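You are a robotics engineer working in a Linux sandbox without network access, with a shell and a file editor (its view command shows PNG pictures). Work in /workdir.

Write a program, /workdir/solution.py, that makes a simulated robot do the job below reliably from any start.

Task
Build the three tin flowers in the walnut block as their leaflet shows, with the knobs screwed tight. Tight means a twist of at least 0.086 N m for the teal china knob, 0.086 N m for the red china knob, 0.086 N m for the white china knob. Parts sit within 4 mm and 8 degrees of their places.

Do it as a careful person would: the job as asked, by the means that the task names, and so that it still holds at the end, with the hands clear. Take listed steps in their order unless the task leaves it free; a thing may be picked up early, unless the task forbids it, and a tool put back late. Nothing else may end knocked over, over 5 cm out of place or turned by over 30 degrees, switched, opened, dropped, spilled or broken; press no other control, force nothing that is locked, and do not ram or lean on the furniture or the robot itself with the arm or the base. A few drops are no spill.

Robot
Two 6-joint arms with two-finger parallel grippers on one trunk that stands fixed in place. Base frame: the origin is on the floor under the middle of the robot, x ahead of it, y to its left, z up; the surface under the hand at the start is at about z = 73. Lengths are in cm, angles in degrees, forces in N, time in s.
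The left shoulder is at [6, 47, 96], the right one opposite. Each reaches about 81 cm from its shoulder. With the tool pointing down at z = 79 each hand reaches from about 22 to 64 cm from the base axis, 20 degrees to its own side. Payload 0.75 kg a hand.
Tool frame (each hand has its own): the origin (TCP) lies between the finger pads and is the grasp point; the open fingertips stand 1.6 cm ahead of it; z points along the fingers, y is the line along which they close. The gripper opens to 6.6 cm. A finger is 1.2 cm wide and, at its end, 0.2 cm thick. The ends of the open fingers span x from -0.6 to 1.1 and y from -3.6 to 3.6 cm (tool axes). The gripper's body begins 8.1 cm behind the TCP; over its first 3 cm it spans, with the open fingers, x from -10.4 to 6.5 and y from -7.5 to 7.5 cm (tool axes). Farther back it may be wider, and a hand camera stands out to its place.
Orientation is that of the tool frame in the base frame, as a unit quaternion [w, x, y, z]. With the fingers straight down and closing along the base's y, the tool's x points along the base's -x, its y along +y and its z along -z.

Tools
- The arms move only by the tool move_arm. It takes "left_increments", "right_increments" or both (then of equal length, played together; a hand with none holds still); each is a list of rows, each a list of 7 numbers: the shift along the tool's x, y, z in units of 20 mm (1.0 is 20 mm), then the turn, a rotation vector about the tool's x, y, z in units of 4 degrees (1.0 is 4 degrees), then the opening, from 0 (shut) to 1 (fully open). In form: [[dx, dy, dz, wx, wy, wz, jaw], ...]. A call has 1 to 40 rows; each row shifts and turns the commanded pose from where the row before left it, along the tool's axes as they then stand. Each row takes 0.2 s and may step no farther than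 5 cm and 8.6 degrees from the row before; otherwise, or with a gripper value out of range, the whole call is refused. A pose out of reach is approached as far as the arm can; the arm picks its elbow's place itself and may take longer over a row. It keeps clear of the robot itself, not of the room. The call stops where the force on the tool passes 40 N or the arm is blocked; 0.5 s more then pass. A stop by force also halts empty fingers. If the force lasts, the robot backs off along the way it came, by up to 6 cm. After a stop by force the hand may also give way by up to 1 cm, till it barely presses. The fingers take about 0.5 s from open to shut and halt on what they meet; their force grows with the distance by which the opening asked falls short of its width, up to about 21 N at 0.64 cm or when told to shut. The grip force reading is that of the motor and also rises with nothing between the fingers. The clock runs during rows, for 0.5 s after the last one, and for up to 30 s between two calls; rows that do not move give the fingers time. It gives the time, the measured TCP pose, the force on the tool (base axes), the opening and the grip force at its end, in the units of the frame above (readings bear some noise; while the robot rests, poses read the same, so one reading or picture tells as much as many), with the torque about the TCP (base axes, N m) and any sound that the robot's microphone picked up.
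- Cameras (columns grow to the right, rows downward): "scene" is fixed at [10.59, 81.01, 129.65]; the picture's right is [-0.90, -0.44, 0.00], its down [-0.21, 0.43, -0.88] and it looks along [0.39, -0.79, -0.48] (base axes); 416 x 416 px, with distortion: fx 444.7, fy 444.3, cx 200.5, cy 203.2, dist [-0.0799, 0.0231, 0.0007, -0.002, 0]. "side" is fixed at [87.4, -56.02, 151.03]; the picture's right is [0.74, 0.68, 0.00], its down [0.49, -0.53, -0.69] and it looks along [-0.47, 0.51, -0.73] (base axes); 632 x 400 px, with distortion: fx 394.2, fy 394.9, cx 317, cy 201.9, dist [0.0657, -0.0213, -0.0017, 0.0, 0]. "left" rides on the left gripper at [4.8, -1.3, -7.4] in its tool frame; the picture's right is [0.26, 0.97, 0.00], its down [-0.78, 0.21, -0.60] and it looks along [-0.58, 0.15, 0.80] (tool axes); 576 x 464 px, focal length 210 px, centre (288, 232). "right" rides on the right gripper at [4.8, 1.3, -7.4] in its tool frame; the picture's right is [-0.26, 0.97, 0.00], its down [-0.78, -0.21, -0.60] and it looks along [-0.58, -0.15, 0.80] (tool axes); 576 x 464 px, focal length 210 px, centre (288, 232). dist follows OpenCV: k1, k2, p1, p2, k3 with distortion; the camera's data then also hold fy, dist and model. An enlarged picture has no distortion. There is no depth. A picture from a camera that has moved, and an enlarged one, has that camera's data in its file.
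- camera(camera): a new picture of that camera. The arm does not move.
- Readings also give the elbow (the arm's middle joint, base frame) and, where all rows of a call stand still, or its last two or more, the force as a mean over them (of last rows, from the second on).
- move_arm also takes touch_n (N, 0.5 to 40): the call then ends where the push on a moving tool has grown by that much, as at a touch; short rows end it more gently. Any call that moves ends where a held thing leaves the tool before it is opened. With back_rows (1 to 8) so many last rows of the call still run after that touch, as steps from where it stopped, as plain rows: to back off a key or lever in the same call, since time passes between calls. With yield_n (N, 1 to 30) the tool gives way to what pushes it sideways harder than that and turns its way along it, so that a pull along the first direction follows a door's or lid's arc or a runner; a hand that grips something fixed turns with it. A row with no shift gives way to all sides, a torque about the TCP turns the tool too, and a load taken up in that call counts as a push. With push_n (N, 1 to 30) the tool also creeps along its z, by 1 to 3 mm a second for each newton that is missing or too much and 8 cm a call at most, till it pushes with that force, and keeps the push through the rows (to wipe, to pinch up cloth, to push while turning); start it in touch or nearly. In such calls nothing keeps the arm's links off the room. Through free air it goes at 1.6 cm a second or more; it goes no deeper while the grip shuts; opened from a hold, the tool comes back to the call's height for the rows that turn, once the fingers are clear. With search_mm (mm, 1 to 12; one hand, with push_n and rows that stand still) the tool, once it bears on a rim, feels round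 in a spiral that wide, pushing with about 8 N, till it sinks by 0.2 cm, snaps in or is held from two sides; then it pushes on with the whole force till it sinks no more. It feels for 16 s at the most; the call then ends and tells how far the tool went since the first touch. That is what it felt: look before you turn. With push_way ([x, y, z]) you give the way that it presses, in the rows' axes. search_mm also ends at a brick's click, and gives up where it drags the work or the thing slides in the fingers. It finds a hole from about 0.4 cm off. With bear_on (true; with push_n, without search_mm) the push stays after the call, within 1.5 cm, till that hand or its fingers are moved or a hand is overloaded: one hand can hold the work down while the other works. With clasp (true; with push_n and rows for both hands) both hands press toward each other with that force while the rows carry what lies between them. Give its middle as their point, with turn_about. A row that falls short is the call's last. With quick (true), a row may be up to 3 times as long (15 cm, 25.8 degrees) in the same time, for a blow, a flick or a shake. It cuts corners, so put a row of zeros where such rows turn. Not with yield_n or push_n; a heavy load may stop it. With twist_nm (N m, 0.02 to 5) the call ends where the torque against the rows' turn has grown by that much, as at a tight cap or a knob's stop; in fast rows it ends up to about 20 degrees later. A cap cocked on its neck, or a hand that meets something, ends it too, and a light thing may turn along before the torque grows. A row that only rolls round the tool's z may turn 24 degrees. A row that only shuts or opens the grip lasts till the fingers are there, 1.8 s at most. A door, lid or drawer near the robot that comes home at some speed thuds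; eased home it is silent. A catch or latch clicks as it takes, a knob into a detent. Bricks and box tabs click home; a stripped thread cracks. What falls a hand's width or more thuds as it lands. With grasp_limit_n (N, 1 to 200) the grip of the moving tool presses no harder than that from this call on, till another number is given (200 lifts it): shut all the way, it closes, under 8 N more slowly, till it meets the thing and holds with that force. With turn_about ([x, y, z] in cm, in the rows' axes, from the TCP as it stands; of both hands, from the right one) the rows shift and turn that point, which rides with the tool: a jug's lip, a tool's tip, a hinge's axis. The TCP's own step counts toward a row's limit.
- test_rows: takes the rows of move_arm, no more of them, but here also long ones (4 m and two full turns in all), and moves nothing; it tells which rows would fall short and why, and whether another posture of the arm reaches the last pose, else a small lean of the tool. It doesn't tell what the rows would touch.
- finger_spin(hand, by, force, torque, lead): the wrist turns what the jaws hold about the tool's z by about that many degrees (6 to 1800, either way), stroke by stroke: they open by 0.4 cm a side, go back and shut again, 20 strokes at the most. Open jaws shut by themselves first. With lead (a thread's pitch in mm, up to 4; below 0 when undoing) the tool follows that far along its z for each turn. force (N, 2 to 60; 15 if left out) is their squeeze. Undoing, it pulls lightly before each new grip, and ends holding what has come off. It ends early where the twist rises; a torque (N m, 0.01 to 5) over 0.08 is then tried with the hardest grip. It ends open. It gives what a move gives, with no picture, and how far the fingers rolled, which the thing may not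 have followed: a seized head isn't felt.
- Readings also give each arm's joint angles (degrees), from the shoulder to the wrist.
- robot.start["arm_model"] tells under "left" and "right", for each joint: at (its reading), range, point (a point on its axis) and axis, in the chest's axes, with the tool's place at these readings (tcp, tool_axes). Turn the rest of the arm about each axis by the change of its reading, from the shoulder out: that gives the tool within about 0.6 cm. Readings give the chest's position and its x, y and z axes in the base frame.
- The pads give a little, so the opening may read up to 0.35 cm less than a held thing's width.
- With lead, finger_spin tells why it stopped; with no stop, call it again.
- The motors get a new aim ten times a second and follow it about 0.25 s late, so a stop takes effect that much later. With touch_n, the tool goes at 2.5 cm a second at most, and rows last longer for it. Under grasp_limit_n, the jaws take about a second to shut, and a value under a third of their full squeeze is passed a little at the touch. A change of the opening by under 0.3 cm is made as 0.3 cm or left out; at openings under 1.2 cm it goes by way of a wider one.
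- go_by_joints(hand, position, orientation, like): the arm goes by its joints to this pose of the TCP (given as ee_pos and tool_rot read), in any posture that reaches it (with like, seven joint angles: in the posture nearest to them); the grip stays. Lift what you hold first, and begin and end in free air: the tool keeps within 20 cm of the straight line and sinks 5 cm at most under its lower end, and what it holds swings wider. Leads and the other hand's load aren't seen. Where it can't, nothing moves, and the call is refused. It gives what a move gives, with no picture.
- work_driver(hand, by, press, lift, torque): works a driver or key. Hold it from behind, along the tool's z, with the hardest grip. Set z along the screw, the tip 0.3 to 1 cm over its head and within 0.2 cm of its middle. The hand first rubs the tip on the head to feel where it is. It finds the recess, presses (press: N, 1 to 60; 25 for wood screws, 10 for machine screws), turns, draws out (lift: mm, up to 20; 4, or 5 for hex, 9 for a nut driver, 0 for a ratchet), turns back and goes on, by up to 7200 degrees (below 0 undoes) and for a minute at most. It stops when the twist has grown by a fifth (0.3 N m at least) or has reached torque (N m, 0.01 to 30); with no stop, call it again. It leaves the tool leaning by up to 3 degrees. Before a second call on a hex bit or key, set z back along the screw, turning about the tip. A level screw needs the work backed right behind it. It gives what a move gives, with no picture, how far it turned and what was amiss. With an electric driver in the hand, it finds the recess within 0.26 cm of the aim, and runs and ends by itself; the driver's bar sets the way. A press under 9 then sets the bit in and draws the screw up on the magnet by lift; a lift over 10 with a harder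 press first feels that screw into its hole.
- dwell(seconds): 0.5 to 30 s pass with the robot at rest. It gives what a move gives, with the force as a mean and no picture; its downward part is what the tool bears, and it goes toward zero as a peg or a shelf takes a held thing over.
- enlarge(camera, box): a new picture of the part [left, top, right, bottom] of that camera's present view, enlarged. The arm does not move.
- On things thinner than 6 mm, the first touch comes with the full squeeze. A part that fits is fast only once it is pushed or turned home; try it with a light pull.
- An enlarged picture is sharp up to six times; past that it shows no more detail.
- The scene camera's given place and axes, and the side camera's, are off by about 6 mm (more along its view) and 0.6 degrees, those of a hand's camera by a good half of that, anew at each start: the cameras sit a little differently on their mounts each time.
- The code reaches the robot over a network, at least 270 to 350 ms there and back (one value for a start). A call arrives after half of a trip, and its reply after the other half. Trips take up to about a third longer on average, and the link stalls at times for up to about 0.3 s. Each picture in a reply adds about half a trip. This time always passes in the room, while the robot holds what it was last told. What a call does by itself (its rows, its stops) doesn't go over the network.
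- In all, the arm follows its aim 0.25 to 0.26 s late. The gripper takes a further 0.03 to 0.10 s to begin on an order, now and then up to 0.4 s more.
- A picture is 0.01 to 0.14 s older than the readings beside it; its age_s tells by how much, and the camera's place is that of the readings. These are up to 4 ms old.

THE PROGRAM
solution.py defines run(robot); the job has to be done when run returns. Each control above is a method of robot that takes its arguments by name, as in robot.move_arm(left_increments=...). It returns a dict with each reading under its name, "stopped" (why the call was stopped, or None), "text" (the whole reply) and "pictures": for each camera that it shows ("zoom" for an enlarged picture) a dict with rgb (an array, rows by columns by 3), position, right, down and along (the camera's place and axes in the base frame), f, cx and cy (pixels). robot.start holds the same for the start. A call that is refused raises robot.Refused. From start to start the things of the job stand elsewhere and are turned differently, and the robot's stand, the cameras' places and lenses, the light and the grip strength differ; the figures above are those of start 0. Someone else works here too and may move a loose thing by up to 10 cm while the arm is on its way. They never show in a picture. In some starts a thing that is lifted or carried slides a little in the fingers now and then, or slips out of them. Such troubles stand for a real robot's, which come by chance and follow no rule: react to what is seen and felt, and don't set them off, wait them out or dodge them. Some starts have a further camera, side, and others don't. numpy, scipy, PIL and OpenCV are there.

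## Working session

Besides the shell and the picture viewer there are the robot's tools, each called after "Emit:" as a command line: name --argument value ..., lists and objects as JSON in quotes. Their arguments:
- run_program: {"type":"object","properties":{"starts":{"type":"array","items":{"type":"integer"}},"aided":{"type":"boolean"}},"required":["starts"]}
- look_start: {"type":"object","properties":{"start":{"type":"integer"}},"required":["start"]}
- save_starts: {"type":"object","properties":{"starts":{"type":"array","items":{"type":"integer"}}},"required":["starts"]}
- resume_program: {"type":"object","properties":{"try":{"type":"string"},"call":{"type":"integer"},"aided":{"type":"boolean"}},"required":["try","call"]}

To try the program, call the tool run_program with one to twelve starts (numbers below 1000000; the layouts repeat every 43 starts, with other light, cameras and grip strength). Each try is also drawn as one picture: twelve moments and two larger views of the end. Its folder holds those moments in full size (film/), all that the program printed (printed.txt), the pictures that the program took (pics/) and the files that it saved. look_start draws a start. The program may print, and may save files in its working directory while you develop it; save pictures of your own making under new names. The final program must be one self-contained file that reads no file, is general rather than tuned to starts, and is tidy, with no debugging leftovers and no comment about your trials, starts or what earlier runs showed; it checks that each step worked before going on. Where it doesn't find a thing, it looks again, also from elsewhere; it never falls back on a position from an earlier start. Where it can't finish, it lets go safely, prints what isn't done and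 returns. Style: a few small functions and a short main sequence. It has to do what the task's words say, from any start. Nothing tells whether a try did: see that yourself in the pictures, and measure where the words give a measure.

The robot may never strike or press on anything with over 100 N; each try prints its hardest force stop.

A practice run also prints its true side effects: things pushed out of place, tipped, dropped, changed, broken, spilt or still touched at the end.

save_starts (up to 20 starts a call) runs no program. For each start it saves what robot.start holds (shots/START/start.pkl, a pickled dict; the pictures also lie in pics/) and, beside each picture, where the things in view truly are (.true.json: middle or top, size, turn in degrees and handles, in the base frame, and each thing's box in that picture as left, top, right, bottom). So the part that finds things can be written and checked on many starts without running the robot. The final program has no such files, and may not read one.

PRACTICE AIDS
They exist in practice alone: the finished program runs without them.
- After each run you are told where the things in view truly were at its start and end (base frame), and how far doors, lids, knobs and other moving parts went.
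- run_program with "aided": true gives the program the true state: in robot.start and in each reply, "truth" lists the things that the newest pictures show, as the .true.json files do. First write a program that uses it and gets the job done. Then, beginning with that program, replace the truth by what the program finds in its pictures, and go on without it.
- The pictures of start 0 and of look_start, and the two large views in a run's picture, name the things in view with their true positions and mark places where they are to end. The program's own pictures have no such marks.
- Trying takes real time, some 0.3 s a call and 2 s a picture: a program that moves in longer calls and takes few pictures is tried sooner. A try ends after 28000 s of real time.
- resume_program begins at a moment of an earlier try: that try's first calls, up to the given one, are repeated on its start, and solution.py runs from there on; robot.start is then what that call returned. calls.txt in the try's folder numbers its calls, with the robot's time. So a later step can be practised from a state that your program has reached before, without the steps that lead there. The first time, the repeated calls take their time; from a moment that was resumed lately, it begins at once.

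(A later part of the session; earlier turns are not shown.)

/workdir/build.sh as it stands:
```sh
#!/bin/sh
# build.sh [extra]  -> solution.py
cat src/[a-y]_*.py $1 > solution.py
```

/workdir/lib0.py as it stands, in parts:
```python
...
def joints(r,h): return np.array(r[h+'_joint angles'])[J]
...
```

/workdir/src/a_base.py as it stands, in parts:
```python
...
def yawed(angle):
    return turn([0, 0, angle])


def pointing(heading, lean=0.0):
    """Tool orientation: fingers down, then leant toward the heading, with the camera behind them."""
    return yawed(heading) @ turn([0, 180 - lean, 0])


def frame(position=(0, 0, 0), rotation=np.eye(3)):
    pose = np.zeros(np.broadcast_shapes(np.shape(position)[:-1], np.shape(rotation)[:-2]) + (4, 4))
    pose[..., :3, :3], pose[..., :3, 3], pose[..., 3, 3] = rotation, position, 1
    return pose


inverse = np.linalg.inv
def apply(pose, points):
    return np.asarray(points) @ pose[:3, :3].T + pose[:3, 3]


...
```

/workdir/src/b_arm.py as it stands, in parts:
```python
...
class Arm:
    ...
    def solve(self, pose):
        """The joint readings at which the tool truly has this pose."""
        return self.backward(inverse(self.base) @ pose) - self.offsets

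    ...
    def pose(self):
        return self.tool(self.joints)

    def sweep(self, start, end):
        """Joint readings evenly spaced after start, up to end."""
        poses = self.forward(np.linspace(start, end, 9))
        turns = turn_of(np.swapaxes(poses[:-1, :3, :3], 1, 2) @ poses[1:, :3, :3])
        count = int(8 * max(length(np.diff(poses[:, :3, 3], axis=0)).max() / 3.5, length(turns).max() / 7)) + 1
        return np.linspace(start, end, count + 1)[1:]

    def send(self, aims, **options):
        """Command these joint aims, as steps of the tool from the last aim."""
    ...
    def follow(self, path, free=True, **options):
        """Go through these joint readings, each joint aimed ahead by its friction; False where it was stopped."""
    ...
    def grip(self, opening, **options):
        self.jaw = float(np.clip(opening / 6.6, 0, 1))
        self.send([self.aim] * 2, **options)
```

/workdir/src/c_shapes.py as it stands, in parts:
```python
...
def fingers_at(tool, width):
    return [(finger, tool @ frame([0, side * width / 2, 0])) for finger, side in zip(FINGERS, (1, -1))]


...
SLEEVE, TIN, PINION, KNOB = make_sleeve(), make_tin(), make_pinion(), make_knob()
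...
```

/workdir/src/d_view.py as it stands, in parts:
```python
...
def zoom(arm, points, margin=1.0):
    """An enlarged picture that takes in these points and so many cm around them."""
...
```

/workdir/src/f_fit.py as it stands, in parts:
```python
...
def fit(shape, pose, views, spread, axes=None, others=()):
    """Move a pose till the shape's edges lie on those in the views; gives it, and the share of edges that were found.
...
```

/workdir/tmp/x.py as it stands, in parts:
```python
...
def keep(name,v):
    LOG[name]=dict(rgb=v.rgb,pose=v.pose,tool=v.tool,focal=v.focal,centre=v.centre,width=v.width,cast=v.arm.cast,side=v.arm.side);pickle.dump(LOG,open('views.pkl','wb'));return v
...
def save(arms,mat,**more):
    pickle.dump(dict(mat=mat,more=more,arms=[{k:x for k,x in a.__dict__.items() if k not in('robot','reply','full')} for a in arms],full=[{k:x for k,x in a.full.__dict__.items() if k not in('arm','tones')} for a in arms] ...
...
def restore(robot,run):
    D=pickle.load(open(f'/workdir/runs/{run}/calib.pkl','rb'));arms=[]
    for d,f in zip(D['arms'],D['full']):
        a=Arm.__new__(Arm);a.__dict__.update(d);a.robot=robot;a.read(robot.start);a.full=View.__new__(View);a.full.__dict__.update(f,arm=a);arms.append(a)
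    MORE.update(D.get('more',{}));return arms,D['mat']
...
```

```bash
cd /workdir
grep -n enlarge runs/020_start3/calls.txt | tail -4; tail -3 runs/020_start3/calls.txt
cat > exp/knob2.py <<'E'
def run(robot):
    arms,mat=restore(robot,'020_start3');L,R=arms;B=MORE['B'];P=MORE['P'];arm=R;tip=apply(P,[0,0,7.8]);roll=np.eye(6)[5];a0=arm.aim.copy()
    O=frame(tip+[12,14,5],pointing(-130,50));q=L.solve(O);print(q);L.follow(L.sweep(L.joints,q))
    def look(n):
        v=keep(n,zoom(L,[tip],2.5));Q,q=max((fit(KNOB,P@frame([0,0,z],yawed(a)),[v],[.05,.05,.2,.5,.5,8],None,fingers_at(arm.pose,arm.width)) for z in(6.9,7.3) for a in(0,18)),key=lambda r:r[1]);return 'knob z %.2f q %.2f'%(apply(inverse(P),Q[:3,3])[2],q)
    print(look('start'));g=arm.pose
    for i in range(40):
        arm.grip(0);arm.send([a0+roll*a for a in(8,16,24,32,40,48,56,60,60,60)]);lag=arm.aim[5]-arm.joints[5]
        print(i,'lag %.2f'%lag,arm.reply['right_torque'][2],arm.width,arm.pose[:3,3]-g[:3,3],[l for l in arm.reply['text'].split('\n') if not l.startswith(('left','right','chest','t:'))],look(f's{i}') if i%5==4 else '',flush=True)
        if lag>2: break
        arm.grip(3.3);arm.send([a0])
    print(look('end'));save(arms,mat,B=B,P=P,a0=a0)
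E
cat exp/common.py exp/knob2.py > tmp/x.py; ./build.sh tmp/x.py
```

```text
430:430 803.3 s enlarge
436:436 813.4 s enlarge
523:523 964.5 s enlarge
525:525 967.0 s enlarge
523 964.5 s enlarge
524 966.7 s move_arm
525 967.0 s enlarge
```

Emit:
resume_program --try "020_start3" --call 523

```text
start 3: the program ran to its end; ended at 1318 s after 171 calls; force stops 0; side effects: none; picture: runs/021_start3/film.png
truly, at the start (base frame, cm): walnut block middle [47.5, 0.0, 76.1], turned -90.0 degrees; middle stem middle [56.0, 31.0, 79.7], turned -90.0 degrees; leaf sleeve middle [43.0, 20.5, 75.3], turned 106.0 degrees; short green spindle middle [57.9, 36.3, 75.8], turned 104.0 degrees; copper tart tin middle [57.2, -20.4, 74.8], turned -151.0 degrees; dark pinion middle [35.9, -3.1, 74.8], turned -168.0 degrees; tall stem middle [56.0, 24.5, 81.3], turned -90.0 degrees; leaf sleeve middle [40.4, 33.7, 75.3], turned 157.0 degrees; long green spindle middle [33.3, 35.4, 77.4], turned -15.0 degrees; silver tart tin middle [56.7, -34.9, 74.8], turned -32.0 degrees; dark pinion middle [59.4, -11.1, 74.8], turned 89.0 degrees; short stem middle [56.0, 18.0, 78.1], turned -90.0 degrees; leaf sleeve middle [32.5, 11.6, 75.3], turned 33.0 degrees; brass tart tin middle [46.5, -36.5, 74.8], turned -95.0 degrees; dark pinion middle [38.5, -36.1, 74.8], turned 104.0 degrees; teal china knob middle [28.9, -10.9, 75.3], turned 10.0 degrees
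truly, at the end (base frame, cm): walnut block middle [33.8, 0.2, 76.1], turned -88.0 degrees; middle stem middle [33.5, 7.4, 81.3], turned -88.0 degrees; leaf sleeve middle [33.8, 0.2, 80.1], turned 67.0 degrees; short green spindle middle [33.5, 7.4, 82.8], turned 66.0 degrees; copper tart tin middle [33.5, 7.4, 85.0], turned -112.0 degrees; dark pinion middle [34.1, -7.0, 82.0], turned -173.0 degrees; tall stem middle [33.9, 0.2, 82.9], turned -88.0 degrees; leaf sleeve middle [33.5, 7.4, 80.1], turned 119.0 degrees; long green spindle middle [33.9, 0.2, 84.4], turned -53.0 degrees; silver tart tin middle [33.9, 0.2, 88.2], turned 1.0 degrees; dark pinion middle [33.6, 7.4, 85.2], turned 113.0 degrees; short stem middle [34.1, -7.0, 79.7], turned -91.0 degrees; leaf sleeve middle [34.1, -7.0, 80.1], turned -69.0 degrees; brass tart tin middle [34.1, -7.0, 81.8], turned -70.0 degrees; dark pinion middle [38.5, -36.1, 74.8], turned 104.0 degrees; teal china knob middle [40.0, -28.1, 75.3], turned 10.0 degrees
[-28.31  56.06  46.15 -51.97  90.11 105.31]
knob z 7.18 q 0.62
0 lag 0.44 0.13 2.48 [ 0.19 -0.01  0.05] [] 
1 lag 0.18 0.17 2.48 [ 0.12 -0.05  0.  ] [] 
2 lag 0.19 0.09 2.48 [ 0.14 -0.04 -0.02] [] 
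3 lag 0.18 0.01 2.48 [ 0.07 -0.06  0.  ] [] 
4 lag 0.64 0.11 2.48 [ 0.12 -0.11 -0.04] [] knob z 7.11 q 0.72
5 lag 0.42 0.12 2.48 [ 0.09 -0.07  0.02] [] 
6 lag 0.77 0.12 2.44 [ 0.08 -0.03  0.03] [] 
7 lag 0.23 0.11 2.44 [ 0.08 -0.03  0.02] [] 
8 lag -0.14 0.0 2.44 [0.08 0.02 0.05] [] 
9 lag 0.22 0.13 2.44 [ 0.12 -0.02  0.02] [] knob z 7.02 q 0.74
10 lag 0.15 0.01 2.44 [ 0.04 -0.02  0.01] [] 
11 lag 0.23 0.12 2.44 [ 0.08 -0.04  0.05] [] 
12 lag 0.48 0.12 2.44 [ 0.04 -0.03  0.01] [] 
13 lag 0.27 0.13 2.44 [ 0.05 -0.03 -0.01] [] 
14 lag 0.03 0.05 2.44 [0.05 0.02 0.02] [] knob z 6.93 q 0.70
15 lag 0.13 0.09 2.44 [ 0.11 -0.04  0.  ] [] 
16 lag 0.22 0.0 2.44 [ 0.04 -0.07  0.02] [] 
17 lag 0.19 0.12 2.44 [ 0.1  -0.03  0.01] [] 
18 lag 0.15 0.09 2.44 [ 0.08 -0.06  0.  ] [] 
19 lag 0.32 0.13 2.44 [ 0.12 -0.06 -0.01] [] knob z 6.86 q 0.73
20 lag 0.09 0.05 2.44 [ 0.05 -0.02  0.06] [] 
21 lag 0.02 0.03 2.44 [ 0.1  -0.03  0.05] [] 
22 lag 0.96 0.22 2.44 [ 0.08 -0.03  0.02] [] 
23 lag 1.12 0.4 2.44 [0.04 0.08 0.04] [] 
24 lag 1.53 0.4 2.44 [-0.02  0.03  0.03] [] knob z 6.83 q 0.56
25 lag 1.53 0.46 2.44 [-0.    0.08  0.03] [] 
26 lag 1.35 0.5 2.44 [-0.02  0.09  0.03] [] 
27 lag 1.41 0.41 2.44 [-0.02  0.09  0.  ] [] 
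28 lag 1.82 0.46 2.44 [-0.03  0.06  0.05] [] 
29 lag 1.51 0.47 2.44 [-0.04  0.07  0.04] [] knob z 6.83 q 0.54
30 lag 1.79 0.47 2.44 [-0.04  0.09  0.02] [] 
31 lag 1.68 0.47 2.44 [-0.06  0.07  0.05] [] 
32 lag 1.73 0.42 2.44 [-0.05  0.1   0.05] [] 
33 lag 1.46 0.41 2.44 [-0.05  0.11  0.04] [] 
34 lag 1.55 0.38 2.44 [-0.08  0.06  0.  ] [] knob z 6.81 q 0.51
35 lag 1.00 0.35 2.44 [-0.08  0.06  0.01] [] 
36 lag 1.50 0.4 2.44 [-0.08  0.05 -0.02] [] 
37 lag 1.11 0.27 2.44 [-0.06  0.07  0.  ] [] 
38 lag 1.23 0.4 2.44 [-0.06  0.07  0.  ] [] 
39 lag 1.39 0.38 2.44 [-0.08  0.07  0.01] [] knob z 6.83 q 0.51
knob z 7.50 q 0.52
```

```bash
cd /workdir && ls && cat build.sh && cat src/a_base.py src/b_arm.py
```

```text
__pycache__
build.sh
exp
lib0.py
mont.py
pics
runs
shots
solution.py
src
start0
tmp
vis0.py
#!/bin/sh
# build.sh [extra]  -> solution.py
cat src/[a-y]_*.py $1 > solution.py
import cv2
import numpy as np
from scipy import ndimage
from scipy.spatial.transform import Rotation

UP = np.array([0.0, 0.0, 1.0])


class Trouble(Exception):
    """A step did not work out."""


# ---------------------------------------------------------------- geometry (cm, degrees, 4 x 4 poses)

def turn(vector):
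    """Rotation matrix of a rotation vector."""
    return cv2.Rodrigues(np.radians(np.asarray(vector, float)))[0]


def turn_of(matrix):
    return Rotation.from_matrix(matrix).as_rotvec(degrees=True)


def yawed(angle):
    return turn([0, 0, angle])


def pointing(heading, lean=0.0):
    """Tool orientation: fingers down, then leant toward the heading, with the camera behind them."""
    return yawed(heading) @ turn([0, 180 - lean, 0])


def frame(position=(0, 0, 0), rotation=np.eye(3)):
    pose = np.zeros(np.broadcast_shapes(np.shape(position)[:-1], np.shape(rotation)[:-2]) + (4, 4))
    pose[..., :3, :3], pose[..., :3, 3], pose[..., 3, 3] = rotation, position, 1
    return pose


inverse = np.linalg.inv


def apply(pose, points):
    return np.asarray(points) @ pose[:3, :3].T + pose[:3, 3]


def shifted(pose, shift):
    return frame(pose[..., :3, 3] + shift, pose[..., :3, :3])


def heading_of(vector):
    return np.degrees(np.arctan2(vector[..., 1], vector[..., 0]))


def tilt_of(pose):
    """Angle between a pose's z axis and the upward direction."""
    return np.degrees(np.arccos(np.clip(pose[..., 2, 2], -1, 1)))


def wrap(angle, period=360.0):
    return (angle + period / 2) % period - period / 2


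def length(vector):
    return np.linalg.norm(vector, axis=-1)


def unit(vector):
    return vector / (length(vector)[..., None] + 1e-12)


def between(start, end, step=3.0, angle=6.0):
    """Evenly spaced poses after start, up to end."""
    shift, twist = end[:3, 3] - start[:3, 3], turn_of(start[:3, :3].T @ end[:3, :3])
    count = int(max(length(shift) / step, length(twist) / angle)) + 1
    return np.array([frame(start[:3, 3] + shift * s, start[:3, :3] @ turn(twist * s))
                     for s in np.arange(1, count + 1) / count])


# ---------------------------------------------------------------- arms

class Arm:
    """An arm's kinematics, the errors of its readings, and moves that allow for sag and friction."""

    FRICTION = np.array([0.14, 1.05, 0.42, 0.13, 0.17, 0.13])  # how far a joint trails its aim
    LIMITS = np.array([[-150, -95, 31, -120, 18, -168], [150, 67, 160, 120, 121, 168]])
    TOOL = turn([0, 90, 0])

    def __init__(self, robot, side):
        self.robot, self.side, self.sign = robot, side, 1 if side == "left" else -1
        model = robot.start["arm_model"][side]
        points = np.array([model["point"][k] for k in (1, 3, 5)] + [model["tcp"]]) + robot.start["chest position"]
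        links = np.diff(points, axis=0)
        self.shoulder, (self.upper, self.fore, self.hand) = points[0], length(links)
        self.crank = model["at"][3] - np.degrees(np.arccos(unit(links[0]) @ unit(links[1])))
        self.offsets, self.base, self.mount = np.zeros(6), np.eye(4), np.eye(4)  # found by calibration
        self.jaw, self.load = 1.0, None
        self.read(robot.start)
        self.aim = self.joints + self.sag(self.joints)

    def elbow(self, joints):
        waist, upper = np.radians(joints[..., 0]), np.radians(joints[..., 1] + self.crank)
        way = np.stack([np.cos(waist) * np.sin(upper), np.sin(waist) * np.sin(upper), np.cos(upper)], -1)
        return self.shoulder + self.upper * way

    @staticmethod
    def forearm(joints):
        angles = np.stack([joints[..., 0], joints[..., 1] + joints[..., 2] - 90], -1)
        return Rotation.from_euler("ZY", angles, degrees=True).as_matrix()

    def forward(self, joints):
        forearm = self.forearm(joints)
        tool = forearm @ Rotation.from_euler("XYX", joints[..., 3:], degrees=True).as_matrix() @ self.TOOL
        return frame(self.elbow(joints) + self.fore * forearm[..., 0] + self.hand * tool[..., 2], tool)

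    def backward(self, pose):
        wrist = pose[..., :3, 3] - self.hand * pose[..., :3, 2] - self.shoulder
        cosine = (length(wrist) ** 2 - self.upper ** 2 - self.fore ** 2) / (2 * self.upper * self.fore)
        bend = np.arccos(np.clip(cosine, -1, 1))
        upper = (np.arctan2(length(wrist[..., :2]), wrist[..., 2])
                 - np.arctan2(self.fore * np.sin(bend), self.upper + self.fore * np.cos(bend)))
        joints = np.stack([heading_of(wrist), np.degrees(upper) - self.crank, np.degrees(bend) + self.crank], -1)
        hand = np.swapaxes(self.forearm(joints), -1, -2) @ pose[..., :3, :3] @ self.TOOL.T
        return np.concatenate([joints, Rotation.from_matrix(hand).as_euler("XYX", degrees=True)], -1)

    def tool(self, joints):
        """The tool's true pose at these joint readings."""
        return self.base @ self.forward(joints + self.offsets)

    def solve(self, pose):
        """The joint readings at which the tool truly has this pose."""
        return self.backward(inverse(self.base) @ pose) - self.offsets

    def slack(self, joints):
        """Degrees left to the nearest joint limit."""
        return np.minimum(joints - self.LIMITS[0], self.LIMITS[1] - joints).min(-1)

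    def sag(self, joints):
        reach = length(self.forward(joints)[..., :2, 3] - self.shoulder[:2])
        return np.multiply.outer(reach - 5, [0, -0.035, 0, 0, 0, 0]) + [0, 0, -0.3, 0, 0, 0]

    def read(self, reply):
        self.reply = reply
        rotation = Rotation.from_quat(np.roll(reply[self.side + "_tool_rot"], -1)).as_matrix()
        self.joints = self.backward(frame(reply[self.side + "_ee_pos"], rotation))
        self.width = reply[self.side + "_grip_width"]

    @property
    def pose(self):
        return self.tool(self.joints)

    def sweep(self, start, end):
        """Joint readings evenly spaced after start, up to end."""
        poses = self.forward(np.linspace(start, end, 9))
        turns = turn_of(np.swapaxes(poses[:-1, :3, :3], 1, 2) @ poses[1:, :3, :3])
        count = int(8 * max(length(np.diff(poses[:, :3, 3], axis=0)).max() / 3.5, length(turns).max() / 7)) + 1
        return np.linspace(start, end, count + 1)[1:]

    def send(self, aims, **options):
        """Command these joint aims, as steps of the tool from the last aim."""
        rows, last = [], self.forward(self.aim)
        for target in self.forward(np.array(aims)):
            for pose in between(last, target, 4.9, 8.4):
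                step, last = inverse(last) @ pose, pose
                rows.append([*step[:3, 3] / 2, *turn_of(step[:3, :3]) / 4, self.jaw])
        self.aim = np.array(aims[-1])
        for first in range(0, len(rows), 40):
            self.call(self.robot.move_arm, **{self.side + "_increments": np.array(rows[first:first + 40]).tolist()},
                      **options)
            if self.reply["stopped"]:
                self.lose_aim()
                return False
        return True

    def call(self, control, **arguments):
        self.read(control(**arguments))

    def lose_aim(self):
        """After the robot has chosen its own aim, take that to be where the arm rests."""
        self.aim = self.joints + self.sag(self.joints)

    def follow(self, path, free=True, **options):
        """Go through these joint readings, each joint aimed ahead by its friction; False where it was stopped."""
        way, last, aims = np.zeros(6), self.joints.copy(), []
        for joints, sag in zip(path, self.sag(path)):
            moving = np.abs(joints - last) > 0.05
            way[moving], last[moving] = np.sign(joints - last)[moving], joints[moving]
            aims.append(joints + sag + way * self.FRICTION)
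        if not self.send(aims + [aims[-1]] * 2 + [aims[-1] - way * self.FRICTION], **options):
            return False
        if free:
            miss = path[-1] - self.joints
            self.aim -= miss - np.clip(miss, -0.3, 0.3) * np.where(way, 0.6, 1)
        return True

    def line(self, pose, step=3.0, **options):
        return self.follow(self.solve(between(self.pose, pose, step)), **options)

    def settle(self, pose, point=(0, 0, 0), within=0.06, tries=4):
        """Correct until a point that rides with the tool lies within so much of its place, sideways."""
        for _ in range(tries):
            miss = apply(self.pose, point) - apply(pose, point)
            if length(miss[:2]) < within and abs(miss[2]) < 0.2:
                break
            self.line(pose)

    def grip(self, opening, **options):
        self.jaw = float(np.clip(opening / 6.6, 0, 1))
        self.send([self.aim] * 2, **options)
```

```bash
cd /workdir && cat src/c_shapes.py src/d_view.py
```

```text
# ---------------------------------------------------------------- what the things look like

TABLE_Z, MAT_Z = 73.0, 74.2
MAT_SIDES = np.array([16.45, 37.0, 16.45, 37.0])  # from the mat's middle: ahead, left, back, right
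TABLE_SIDES = np.array([60.6, 49.4, 21.4, 69.5])
TABLE_HUE = np.array([-0.205, -0.04])  # hues are counted from the mat's

# Sections of the gripper in the tool frame: z, then from and to in x and in y (a finger's from its opening).
FINGER = np.array([(-8.5, -2.1, 2.1, 0.9, 2.5), (-6.2, -2.7, 2.6, 0.9, 2.5), (-5.3, -2.95, 2.9, 0.85, 2.55),
                   (-3.7, -2.35, 1.85, 0.62, 2.4), (1.67, -0.27, 0.8, -0.03, 0.13)])


def lathe(profile, angles=np.arange(0, 360, 15), waves=0.0):
    """Rings of a turned piece. A profile row holds radius, height and how deep the waves cut in."""
    radius, height, depth = np.array([(*row, 0)[:3] for row in profile], float).T[:, :, None]
    radius, angles = np.maximum(radius - depth * waves, 1e-3), np.radians(angles)
    return np.stack(np.broadcast_arrays(radius * np.cos(angles), radius * np.sin(angles), height), -1)


def slab(profile, middle=(0, 0, 0)):
    """Rings of a piece with square corners. A profile row holds half length, half width and height."""
    return np.array([[(x, y, z), (-x, y, z), (-x, -y, z), (x, -y, z)] for x, y, z in profile]) + middle


def box(x, y, bottom, top, middle=(0, 0, 0)):
    return slab([(1e-3, 1e-3, bottom), (x, y, bottom), (x, y, top), (1e-3, 1e-3, top)], middle)


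def share_out(sizes, each):
    """One sample for so much of the summed sizes: the item that it falls in, and how far along that."""
    ends = np.cumsum(sizes)
    marks = np.arange(each / 2, sizes.sum(), each)
    items = np.searchsorted(ends, marks)
    return items, ((ends[items] - marks) / sizes[items])[:, None]


class Shape:
    """A solid made of stacks of rings, with points along its edges and over its skin."""

    def __init__(self, *pieces, spacing=0.07, grain=0.3, crease=0.85):
        faces, normals, edges = [], [], []
        for rings in pieces:
            ahead = np.roll(rings, -1, 1)
            normal = unit(np.cross(ahead[1:] - rings[:-1], rings[1:] - ahead[:-1]))
            faces.append(np.stack([rings[:-1], ahead[:-1], ahead[1:], rings[1:]], 2).reshape(-1, 4, 3))
            normals.append(normal.reshape(-1, 3))
            edges += [np.stack(group, 2).reshape(-1, 4, 3) for group in (
                (rings[1:-1], ahead[1:-1], normal[:-1], normal[1:]),
                (rings[:-1], rings[1:], normal, np.roll(normal, 1, 1)))]
        self.faces, self.normals, edges = (np.concatenate(group) for group in (faces, normals, edges))
        items, shares = share_out(length(edges[:, 1] - edges[:, 0]), spacing)
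        start, end, self.sides = edges[items, 0], edges[items, 1], edges[items, 2:]
        self.points, self.tangents = start + shares * (end - start), unit(end - start)
        self.sharp = np.sum(self.sides[:, 0] * self.sides[:, 1], 1) < crease
        a, b, c, d = np.swapaxes(self.faces, 0, 1)
        items, u = share_out(length(np.cross(c - a, d - b)) / 2, grain ** 2)
        v = np.arange(len(u))[:, None] * 0.618 % 1
        self.skin = (a[items] * u + b[items] * (1 - u)) * v + (d[items] * u + c[items] * (1 - u)) * (1 - v)
        self.height = self.faces[..., 2].max()
        self.middle = UP * self.height / 2

    def hides(self, eye, points):
        """Which of these points the solid hides from an eye."""
        depths = np.sum((self.faces[:, 0] - eye) * self.normals, 1)
        corners, normals, rays = self.faces[depths < 0] - eye, self.normals[depths < 0], points - eye
        walls = np.cross(corners, np.roll(corners, -1, 1))
        hidden = (rays - 0.12 * unit(rays)) @ normals.T < depths[depths < 0]
        for wall in np.swapaxes(walls, 0, 1):
            hidden &= rays @ wall.T <= 0
        return hidden.any(1)

    def edges(self, eye):
        """Points on the outline and on the creases that an eye sees, and the directions of these lines."""
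        facing = np.sum(self.sides * (eye - self.points)[:, None], 2) > 0
        seen = np.flatnonzero((facing[:, 0] != facing[:, 1]) | (facing[:, 0] & self.sharp))
        seen = seen[~self.hides(eye, self.points[seen])]
        return self.points[seen], self.tangents[seen]


def make_finger(side):
    rings = np.array([[(x1, y1, z), (x0, y1, z), (x0, y0, z), (x1, y0, z)] for z, x0, x1, y0, y1 in FINGER])
    return Shape((rings * [1, side, 1])[:, ::side], grain=0.5)


def fingers_at(tool, width):
    return [(finger, tool @ frame([0, side * width / 2, 0])) for finger, side in zip(FINGERS, (1, -1))]


def tube(profile, **waves):
    """A turned piece with a bore for the stem."""
    top = profile[-1][1]
    return lathe([(0.335, 0.1), (0.45, 0), *profile, (0.335, top), (0.335, 0.1)], **waves)


def make_sleeve():
    outline = np.array([(0.72, -0.2), (1.5, -0.75), (2.28, -0.68), (3.13, 0), (2.28, 0.68), (1.5, 0.75), (0.72, 0.2)])
    rings = [np.c_[(outline - [2, 0]) * size + [2, 0], np.full(7, side)]
             for size, side in ((1e-3, -1), (1, -1), (1, 1), (1e-3, 1))]
    leaf = np.array(rings) @ [[1, 0, 0.52], [0, 1, 0], [-0.04, 0, 0.075]] + [0, 0, 0.06]
    return Shape(tube([(0.8, 0), (0.8, 2.13), (0.72, 2.2)]), leaf, leaf * [-1, -1, 1])


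def make_spindle(height):
    beads = [(0.895 - 0.055 * np.cos(z * 2 * np.pi / 1.6), z) for z in np.linspace(0.4, height - 0.4, round(height / 0.4) - 1)]
    return Shape(tube([(0.7, 0), (0.82, 0.14), *beads, (0.82, height - 0.14), (0.7, height)]))


def make_tin():
    angles = np.arange(0, 360, 5)
    profile = [(1.65, 0), (2.88, 1.3, 0.29), (2.78, 1.33, 0.29), (1.6, 0.2)]
    return Shape(tube(profile, angles=angles, waves=1 - np.abs(np.cos(np.radians(angles * 6)))))


def make_pinion():
    angles = np.add.outer(np.arange(0, 360, 30), [-9.6, -4, 4, 9.6]).ravel()
    profile = [(1.39, 0, 0.28), (1.39, 0.3, 0.28), (0.8, 0.3), (0.8, 1.12), (0.72, 1.2)]
    return Shape(tube(profile, angles=angles, waves=np.tile([1, 0, 0, 1], 12)))


def make_knob():
    angles = np.arange(0, 360, 9)
    profile = [(0, 1.2), (0.335, 1.2), (0.335, 0), (0.7, 0), (0.7, 0.38), (1.22, 0.72, 0.08), (1.31, 1.0, 0.09),
               (1.31, 1.68, 0.09), (1.05, 2.0, 0.05), (0.4, 2.18), (0, 2.2)]
    return Shape(lathe(profile, angles, np.sin(np.radians(angles * 5)) ** 2), crease=0.55)


def make_stem(height):
    return Shape(box(0.59, 0.59, 0, 3.2), lathe([(0.295, 3.2), (0.295, height - 0.1), (0.2, height), (0, height)]))


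def make_block():
    body = slab([(1e-3, 1e-3, 0), (11.2, 4.2, 0), (11.2, 4.2, 1.47), (10.8, 3.8, 1.58), (10.8, 3.8, 3.78),
                 (1e-3, 1e-3, 3.8)])
    holes = [slab([(0.72, 0.72, 3.8), (0.67, 0.67, 3.8), (0.63, 0.63, 3.6)], (x, 0, 0)) for x in (-7.2, 0, 7.2)]
    return Shape(body, *holes, grain=0.6)


BLOCK = make_block()
FINGERS = make_finger(1), make_finger(-1)
SLEEVE, TIN, PINION, KNOB = make_sleeve(), make_tin(), make_pinion(), make_knob()
SHORT_SPINDLE, LONG_SPINDLE = make_spindle(3.2), make_spindle(6.4)
SHORT_STEM, MIDDLE_STEM, TALL_STEM = make_stem(7.8), make_stem(11.05), make_stem(14.3)


# ---------------------------------------------------------------- pictures

def hue_of(rgb):
    """Log ratios of blue and of red to green: these stay the same in light and shade."""
    logs = np.log(np.maximum(rgb, 0) + 4)
    return logs[..., [2, 0]] - logs[..., [1]]


def tones_of(rgb):
    return cv2.GaussianBlur(np.log(rgb.astype(np.float32) + 25), (0, 0), 0.9)


def mat_hue(pictures):
    """The mat is the bluest large thing in sight; its hue gives a camera's colour cast."""
    rgb = np.concatenate([cv2.resize(picture, None, fx=0.25, fy=0.25, interpolation=cv2.INTER_AREA).reshape(-1, 3)
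                          for picture in pictures]).astype(float)
    hues = hue_of(rgb[rgb.min(1) > 80])
    blueness = hues[:, 0] - hues[:, 1]
    centre = np.median(hues[blueness > np.percentile(blueness, 92)], 0)
    for _ in range(5):
        centre = hues[length(hues - centre) < 0.04].mean(0)
    return centre


class View:
    """A picture from a hand camera, with the state of the arm when it was taken."""

    def __init__(self, arm, picture):
        self.arm, self.joints, self.width, self.rgb = arm, arm.joints, arm.width, picture["rgb"]
        self.focal, self.centre = picture["f"], np.array([picture["cx"], picture["cy"]]) - 0.5
        self.size = np.array(self.rgb.shape[1::-1])
        self.tones = tones_of(self.rgb)
        axes = Rotation.from_matrix(np.transpose([picture[name] for name in ("right", "down", "along")])).as_matrix()
        self.in_tool = inverse(arm.forward(arm.joints)) @ frame(picture["position"], axes)
        self.place()

    def place(self):
        """Work out the true poses with the arm's present calibration, and mask the fingers."""
        self.tool = self.arm.tool(self.joints)
        self.pose = self.tool @ self.in_tool @ self.arm.mount
        self.fingers = cv2.dilate(self.cover(fingers_at(self.tool, self.width)), np.ones((9, 9)))

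    def project(self, points):
        local = (points - self.pose[:3, 3]) @ self.pose[:3, :3]
        return local[..., :2] / np.maximum(local[..., 2:], 0.5) * self.focal + self.centre

    def cover(self, solids):
        """Mask of the pixels that these solids cover."""
        mask = np.zeros(self.rgb.shape[:2], np.uint8)
        for shape, pose in solids:
            for corners in np.clip(self.project(apply(pose, shape.faces)), -3e4, 3e4):
                cv2.fillConvexPoly(mask, (corners * 16).astype(np.int32), 1, shift=4)
        return mask

    def takes_in(self, pixels):
        return np.all((pixels > 1) & (pixels < self.size - 2), -1)

    def shows(self, pixels):
        return self.takes_in(pixels) & (sample(self.fingers, pixels, cv2.INTER_NEAREST) == 0)

    def hue(self, rgb):
        return hue_of(rgb) - self.arm.cast


def snap(arm):
    arm.full = View(arm, arm.robot.camera(camera=arm.side)["pictures"][arm.side])
    return arm.full


def zoom(arm, points, margin=1.0):
    """An enlarged picture that takes in these points and so many cm around them."""
    whole = arm.full
    local = apply(inverse(arm.pose @ whole.in_tool @ arm.mount), points)
    depths = np.maximum(local[:, 2:], 2)
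    low, high = (pick((local[:, :2] + shift) / depths, 0) * whole.focal + whole.centre
                 for pick, shift in ((np.min, -margin), (np.max, margin)))
    half = whole.size / 2 * np.clip(np.max((high - low) / whole.size), 1 / 6, 0.9)
    middle = np.clip((low + high) / 2, half, whole.size - half)
    box = [int(edge) for edge in np.r_[middle - half, middle + half].round()]
    return View(arm, arm.robot.enlarge(camera=arm.side, box=box)["pictures"]["zoom"])


def sample(image, pixels, how=cv2.INTER_LINEAR):
    if not pixels.size:
        return np.zeros(pixels.shape[:-1] + image.shape[2:], image.dtype)
    grid = np.clip(pixels, -9, 3e4).astype(np.float32).reshape(len(pixels), -1, 2)
    values = cv2.remap(image, grid, None, how, borderMode=cv2.BORDER_REPLICATE)
    return values.reshape(pixels.shape[:-1] + image.shape[2:])


def is_mat(hue, rgb):
    return (length(hue) < 0.07) & (rgb[..., 2] > 60)


def is_table(hue, rgb):
    return (length(hue - TABLE_HUE) < 0.09) & (rgb[..., 1] > 50)


def refine(residuals, values, prior, spread, noise, rounds=3):
    """Robust least squares, with each value held near its prior by its spread."""
    values = np.array(values, float)
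    for _ in range(rounds):
        errors = residuals(values) / noise
        slopes = np.array([(residuals(values + step) / noise - errors) * 1e3 for step in np.diag(spread) * 1e-3])
        start, change = (values - prior) / spread, np.zeros(len(values))
        for _ in range(4):
            weighted = slopes / (1 + (errors + change @ slopes) ** 2 / 4)
            change = -np.linalg.solve(weighted @ slopes.T + np.eye(len(values)), weighted @ errors + start)
        values += change * spread
    return values
```

```bash
cd /workdir && cat src/e_calib.py src/f_fit.py
```

```text
# ---------------------------------------------------------------- calibration on the edges of mat and table

def borders(layout):
    """Points along the edges of the mat (first half) and of the table, and their outward directions."""
    ways = np.repeat([[1, 0, 0], [0, 1, 0], [-1, 0, 0], [0, -1, 0]], 50, axis=0)
    share = np.tile(np.linspace(0.01, 0.99, 50), 4)
    points, outward = [], []
    for sides, height, yaw in ((MAT_SIDES, MAT_Z, layout[2]), (layout[4:], TABLE_Z, layout[2] + layout[3])):
        out, before, after = (np.repeat(np.roll(sides, shift), 50) for shift in (0, 1, -1))
        along = share * (before + after) - before
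        pose = frame([*layout[:2], height], yawed(yaw))
        points.append(apply(pose, ways * out[:, None] + np.cross(UP, ways) * along[:, None]))
        outward.append(ways @ pose[:3, :3].T)
    return np.concatenate(points), np.concatenate(outward)


def match_borders(view, layout, reach):
    """Search across the expected edges; gives the matched points' numbers, and the lines they are seen on."""
    points, ways = borders(layout)
    pixels = view.project(points)
    numbers = np.flatnonzero(view.shows(pixels) & ((points - view.pose[:3, 3]) @ view.pose[:3, 2] > 5)
                             & ((np.arange(len(points)) < len(points) / 2) | (reach < 12)))
    points, ways, pixels = points[numbers], ways[numbers], pixels[numbers]
    normals = unit(view.project(points + np.cross(UP, ways) * 0.01) - pixels)[:, ::-1] * [1, -1]
    normals *= np.sign(np.sum(normals * (view.project(points + ways * 0.01) - pixels), 1))[:, None]
    steps = np.arange(-reach - 8, reach + 8.1, 0.5)
    lines = pixels[:, None] + normals[:, None] * steps[:, None]
    rgb = ndimage.gaussian_filter1d(sample(view.rgb.astype(np.float32), lines), 1.5, axis=1)
    hue, seen = view.hue(rgb), view.shows(lines)
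    mat, table = is_mat(hue, rgb) & seen, is_table(hue, rgb) & seen
    on_mat = (numbers < 200)[:, None]
    inner, outer = np.where(on_mat, mat, table), np.where(on_mat, table, seen & ~table & ~mat)
    fits = np.roll(inner, 5, 1) & np.roll(inner, 12, 1) & np.roll(outer, -15, 1) & (np.abs(steps) <= reach)
    change = np.gradient(rgb, axis=1)
    strength = np.where(on_mat, -change[..., 2], length(change))
    best, rows = (strength * fits).argmax(1).clip(1, len(steps) - 2), np.arange(len(numbers))
    before, peak, after = (strength[rows, best + shift] for shift in (-1, 0, 1))
    found = fits[rows, best] & (peak > 1.5) & (peak >= np.maximum(before, after))
    offsets = steps[best] + 0.25 * (before - after) / (before - 2 * peak + after - 1e-9)
    return numbers[found], normals[found], (np.sum(pixels * normals, 1) + offsets)[found]


def calibrate(arms, views):
    """Fit each arm's joint offsets, base and camera mount, and the mat's place, to the pictures; gives the mat's pose."""
    per_arm = [1, 0.4, 0.5, 3, 3, 3] + [0.2] * 3 + [0.4] * 2 + [0.35] * 3 + [0.25] * 3
    prior = np.r_[np.zeros(34), 44, -2, 0, 0, TABLE_SIDES]
    spread = np.r_[per_arm, per_arm, 6, 8, 1.5, 1, 0.7, 0.7, 0.7, 0.7]

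    def adopt(values):
        for arm, own in zip(arms, values[:34].reshape(2, 17)):
            arm.offsets, arm.mount = own[:6], frame(own[11:14], turn(own[14:]))
            arm.base = frame(arm.shoulder + own[6:9], turn([*own[9:11], 0])) @ frame(-arm.shoulder)
            mine = [view for view in views if view.arm is arm]
            for view, tool in zip(mine, arm.tool(np.array([view.joints for view in mine]))):
                view.pose = tool @ view.in_tool @ arm.mount

    def residuals(values):
        adopt(values)
        points = borders(values[34:])[0]
        return np.concatenate([np.sum(view.project(points[numbers]) * normals, 1) - places
                               for view, (numbers, normals, places) in zip(views, matches)])

    values = prior
    for reach in (70, 50, 30, 16, 10, 5, 3):
        matches = [match_borders(view, values[34:], reach) for view in views]
        values = refine(residuals, values, prior, spread, reach / 6, rounds=2)
        errors = residuals(values)
        for view in views:
            view.place()
    calibrate.info = values, errors, matches, residuals, spread
    if len(errors) < 300 or np.median(np.abs(errors)) > 0.6:
        raise Trouble("the hand cameras could not be calibrated on the mat")
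    return frame([*values[34:36], MAT_Z], yawed(values[36]))


# ---------------------------------------------------------------- fitting a shape to the edges in pictures

CHANCE = np.random.default_rng(0).standard_normal((500, 6)) * np.linspace(0, 1.6, 500)[:, None]


def edges_near(view, shape, pose, reach, others):
    """A shape's edge points, their cross directions, and how far along these, and how clearly, the picture has edges."""
    eye = view.pose[:3, 3]
    points, tangents = shape.edges(apply(inverse(pose), eye))
    points, tangents = apply(pose, points), tangents @ pose[:3, :3].T
    pixel = max((apply(pose, shape.middle) - eye) @ view.pose[:3, 2], 3) / view.focal
    across = np.cross(tangents, unit(points - eye))
    sizes = length(across) * view.takes_in(view.project(points))
    keep = share_out(sizes, max(sizes.sum() / 250, pixel * 30, 1))[0]
    for other, place in fingers_at(view.tool, view.width - 0.1) + list(others):
        keep = keep[~other.hides(apply(inverse(place), eye), apply(inverse(place), points[keep]))]
    points, across = points[keep], unit(across[keep])
    steps = np.arange(-int(reach / pixel) - 6, int(reach / pixel) + 7)
    pixels = view.project(points)
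    way = (view.project(points + across * pixel) - pixels)[:, None]
    lines, aside = pixels[:, None] + way * steps[:, None], way[..., ::-1] * [1, -1]
    left, middle, right = (sample(view.tones, lines + aside * side) for side in (-1.5, 0, 1.5))
    slope = length(np.gradient(left + middle + right, axis=1)) / 3
    before, after = np.roll(slope, 1, 1), np.roll(slope, -1, 1)
    clear = slope ** 2 / (slope ** 2 + length(right - left) ** 2 / 4 + 0.015 ** 2)
    clear *= (slope > before) & (slope >= after) & view.takes_in(lines) & (np.abs(steps) < steps[-1] - 1)
    places = (steps + 0.5 * (before - after) / np.minimum(before - 2 * slope + after, -1e-6)) * pixel
    best = np.argsort(np.abs(steps) * 0.3 / steps[-1] - clear, 1)[:, :6]
    return (points, across, np.take_along_axis(places, best, 1), np.take_along_axis(clear, best, 1),
            np.full(len(points), 0.02 + 0.7 * pixel))


def fit(shape, pose, views, spread, axes=None, others=()):
    """Move a pose till the shape's edges lie on those in the views; gives it, and the share of edges that were found.

    Spread is how far off it may be: along, then about, the given axes (else those of the base, at its middle)."""
    axes, spread = frame(apply(pose, shape.middle)) if axes is None else axes, np.array(spread, float)
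    total, fitted = np.zeros(6), pose
    reach = 2.5 * (spread[:3].max() + np.radians(spread[3:].max()) * shape.height / 2) + 0.1
    for scale in (1, 0.5, 0.2, 0, 0):
        points, across, places, clear, noise = (np.concatenate(group) for group in zip(
            *(edges_near(view, shape, fitted, max(reach * scale, 0.15), others) for view in views)))
        if len(points) < 12:
            return pose, 0.0
        turning = np.radians(np.cross(points - axes[:3, 3], across))
        slopes = np.hstack([across @ axes[:3, :3], turning @ axes[:3, :3]]) * spread
        blur = noise + 0.25 * scale * length(slopes)

        def agreement(changes, width):
            misses = (places - (changes @ slopes.T)[..., None]).astype(np.float32)
            return clear / (1 + (misses / width[:, None]) ** 2) ** 2

        trials = CHANCE * scale if scale else CHANCE[:1]
        scores = agreement(trials, blur * 1.5).max(2).mean(1) - 0.002 * np.sum((trials + total) ** 2, 1)
        change = trials[scores.argmax()]
        for width in np.linspace(blur * 1.5, (blur + noise) * 0.75, 8):
            shares = agreement(change, width) ** 2
            weighted = slopes.T * shares.max(1) ** 0.5 / (2 * width) ** 2
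            aims = np.sum(shares * places, 1) / (shares.sum(1) + 1e-9)
            change = np.linalg.solve(weighted @ slopes + np.eye(6), weighted @ aims - total)
        total += change
        fitted = axes @ frame(total[:3] * spread[:3], turn(total[3:] * spread[3:])) @ inverse(axes) @ pose
    return fitted, agreement(change, noise * 2).max(1).mean()
```

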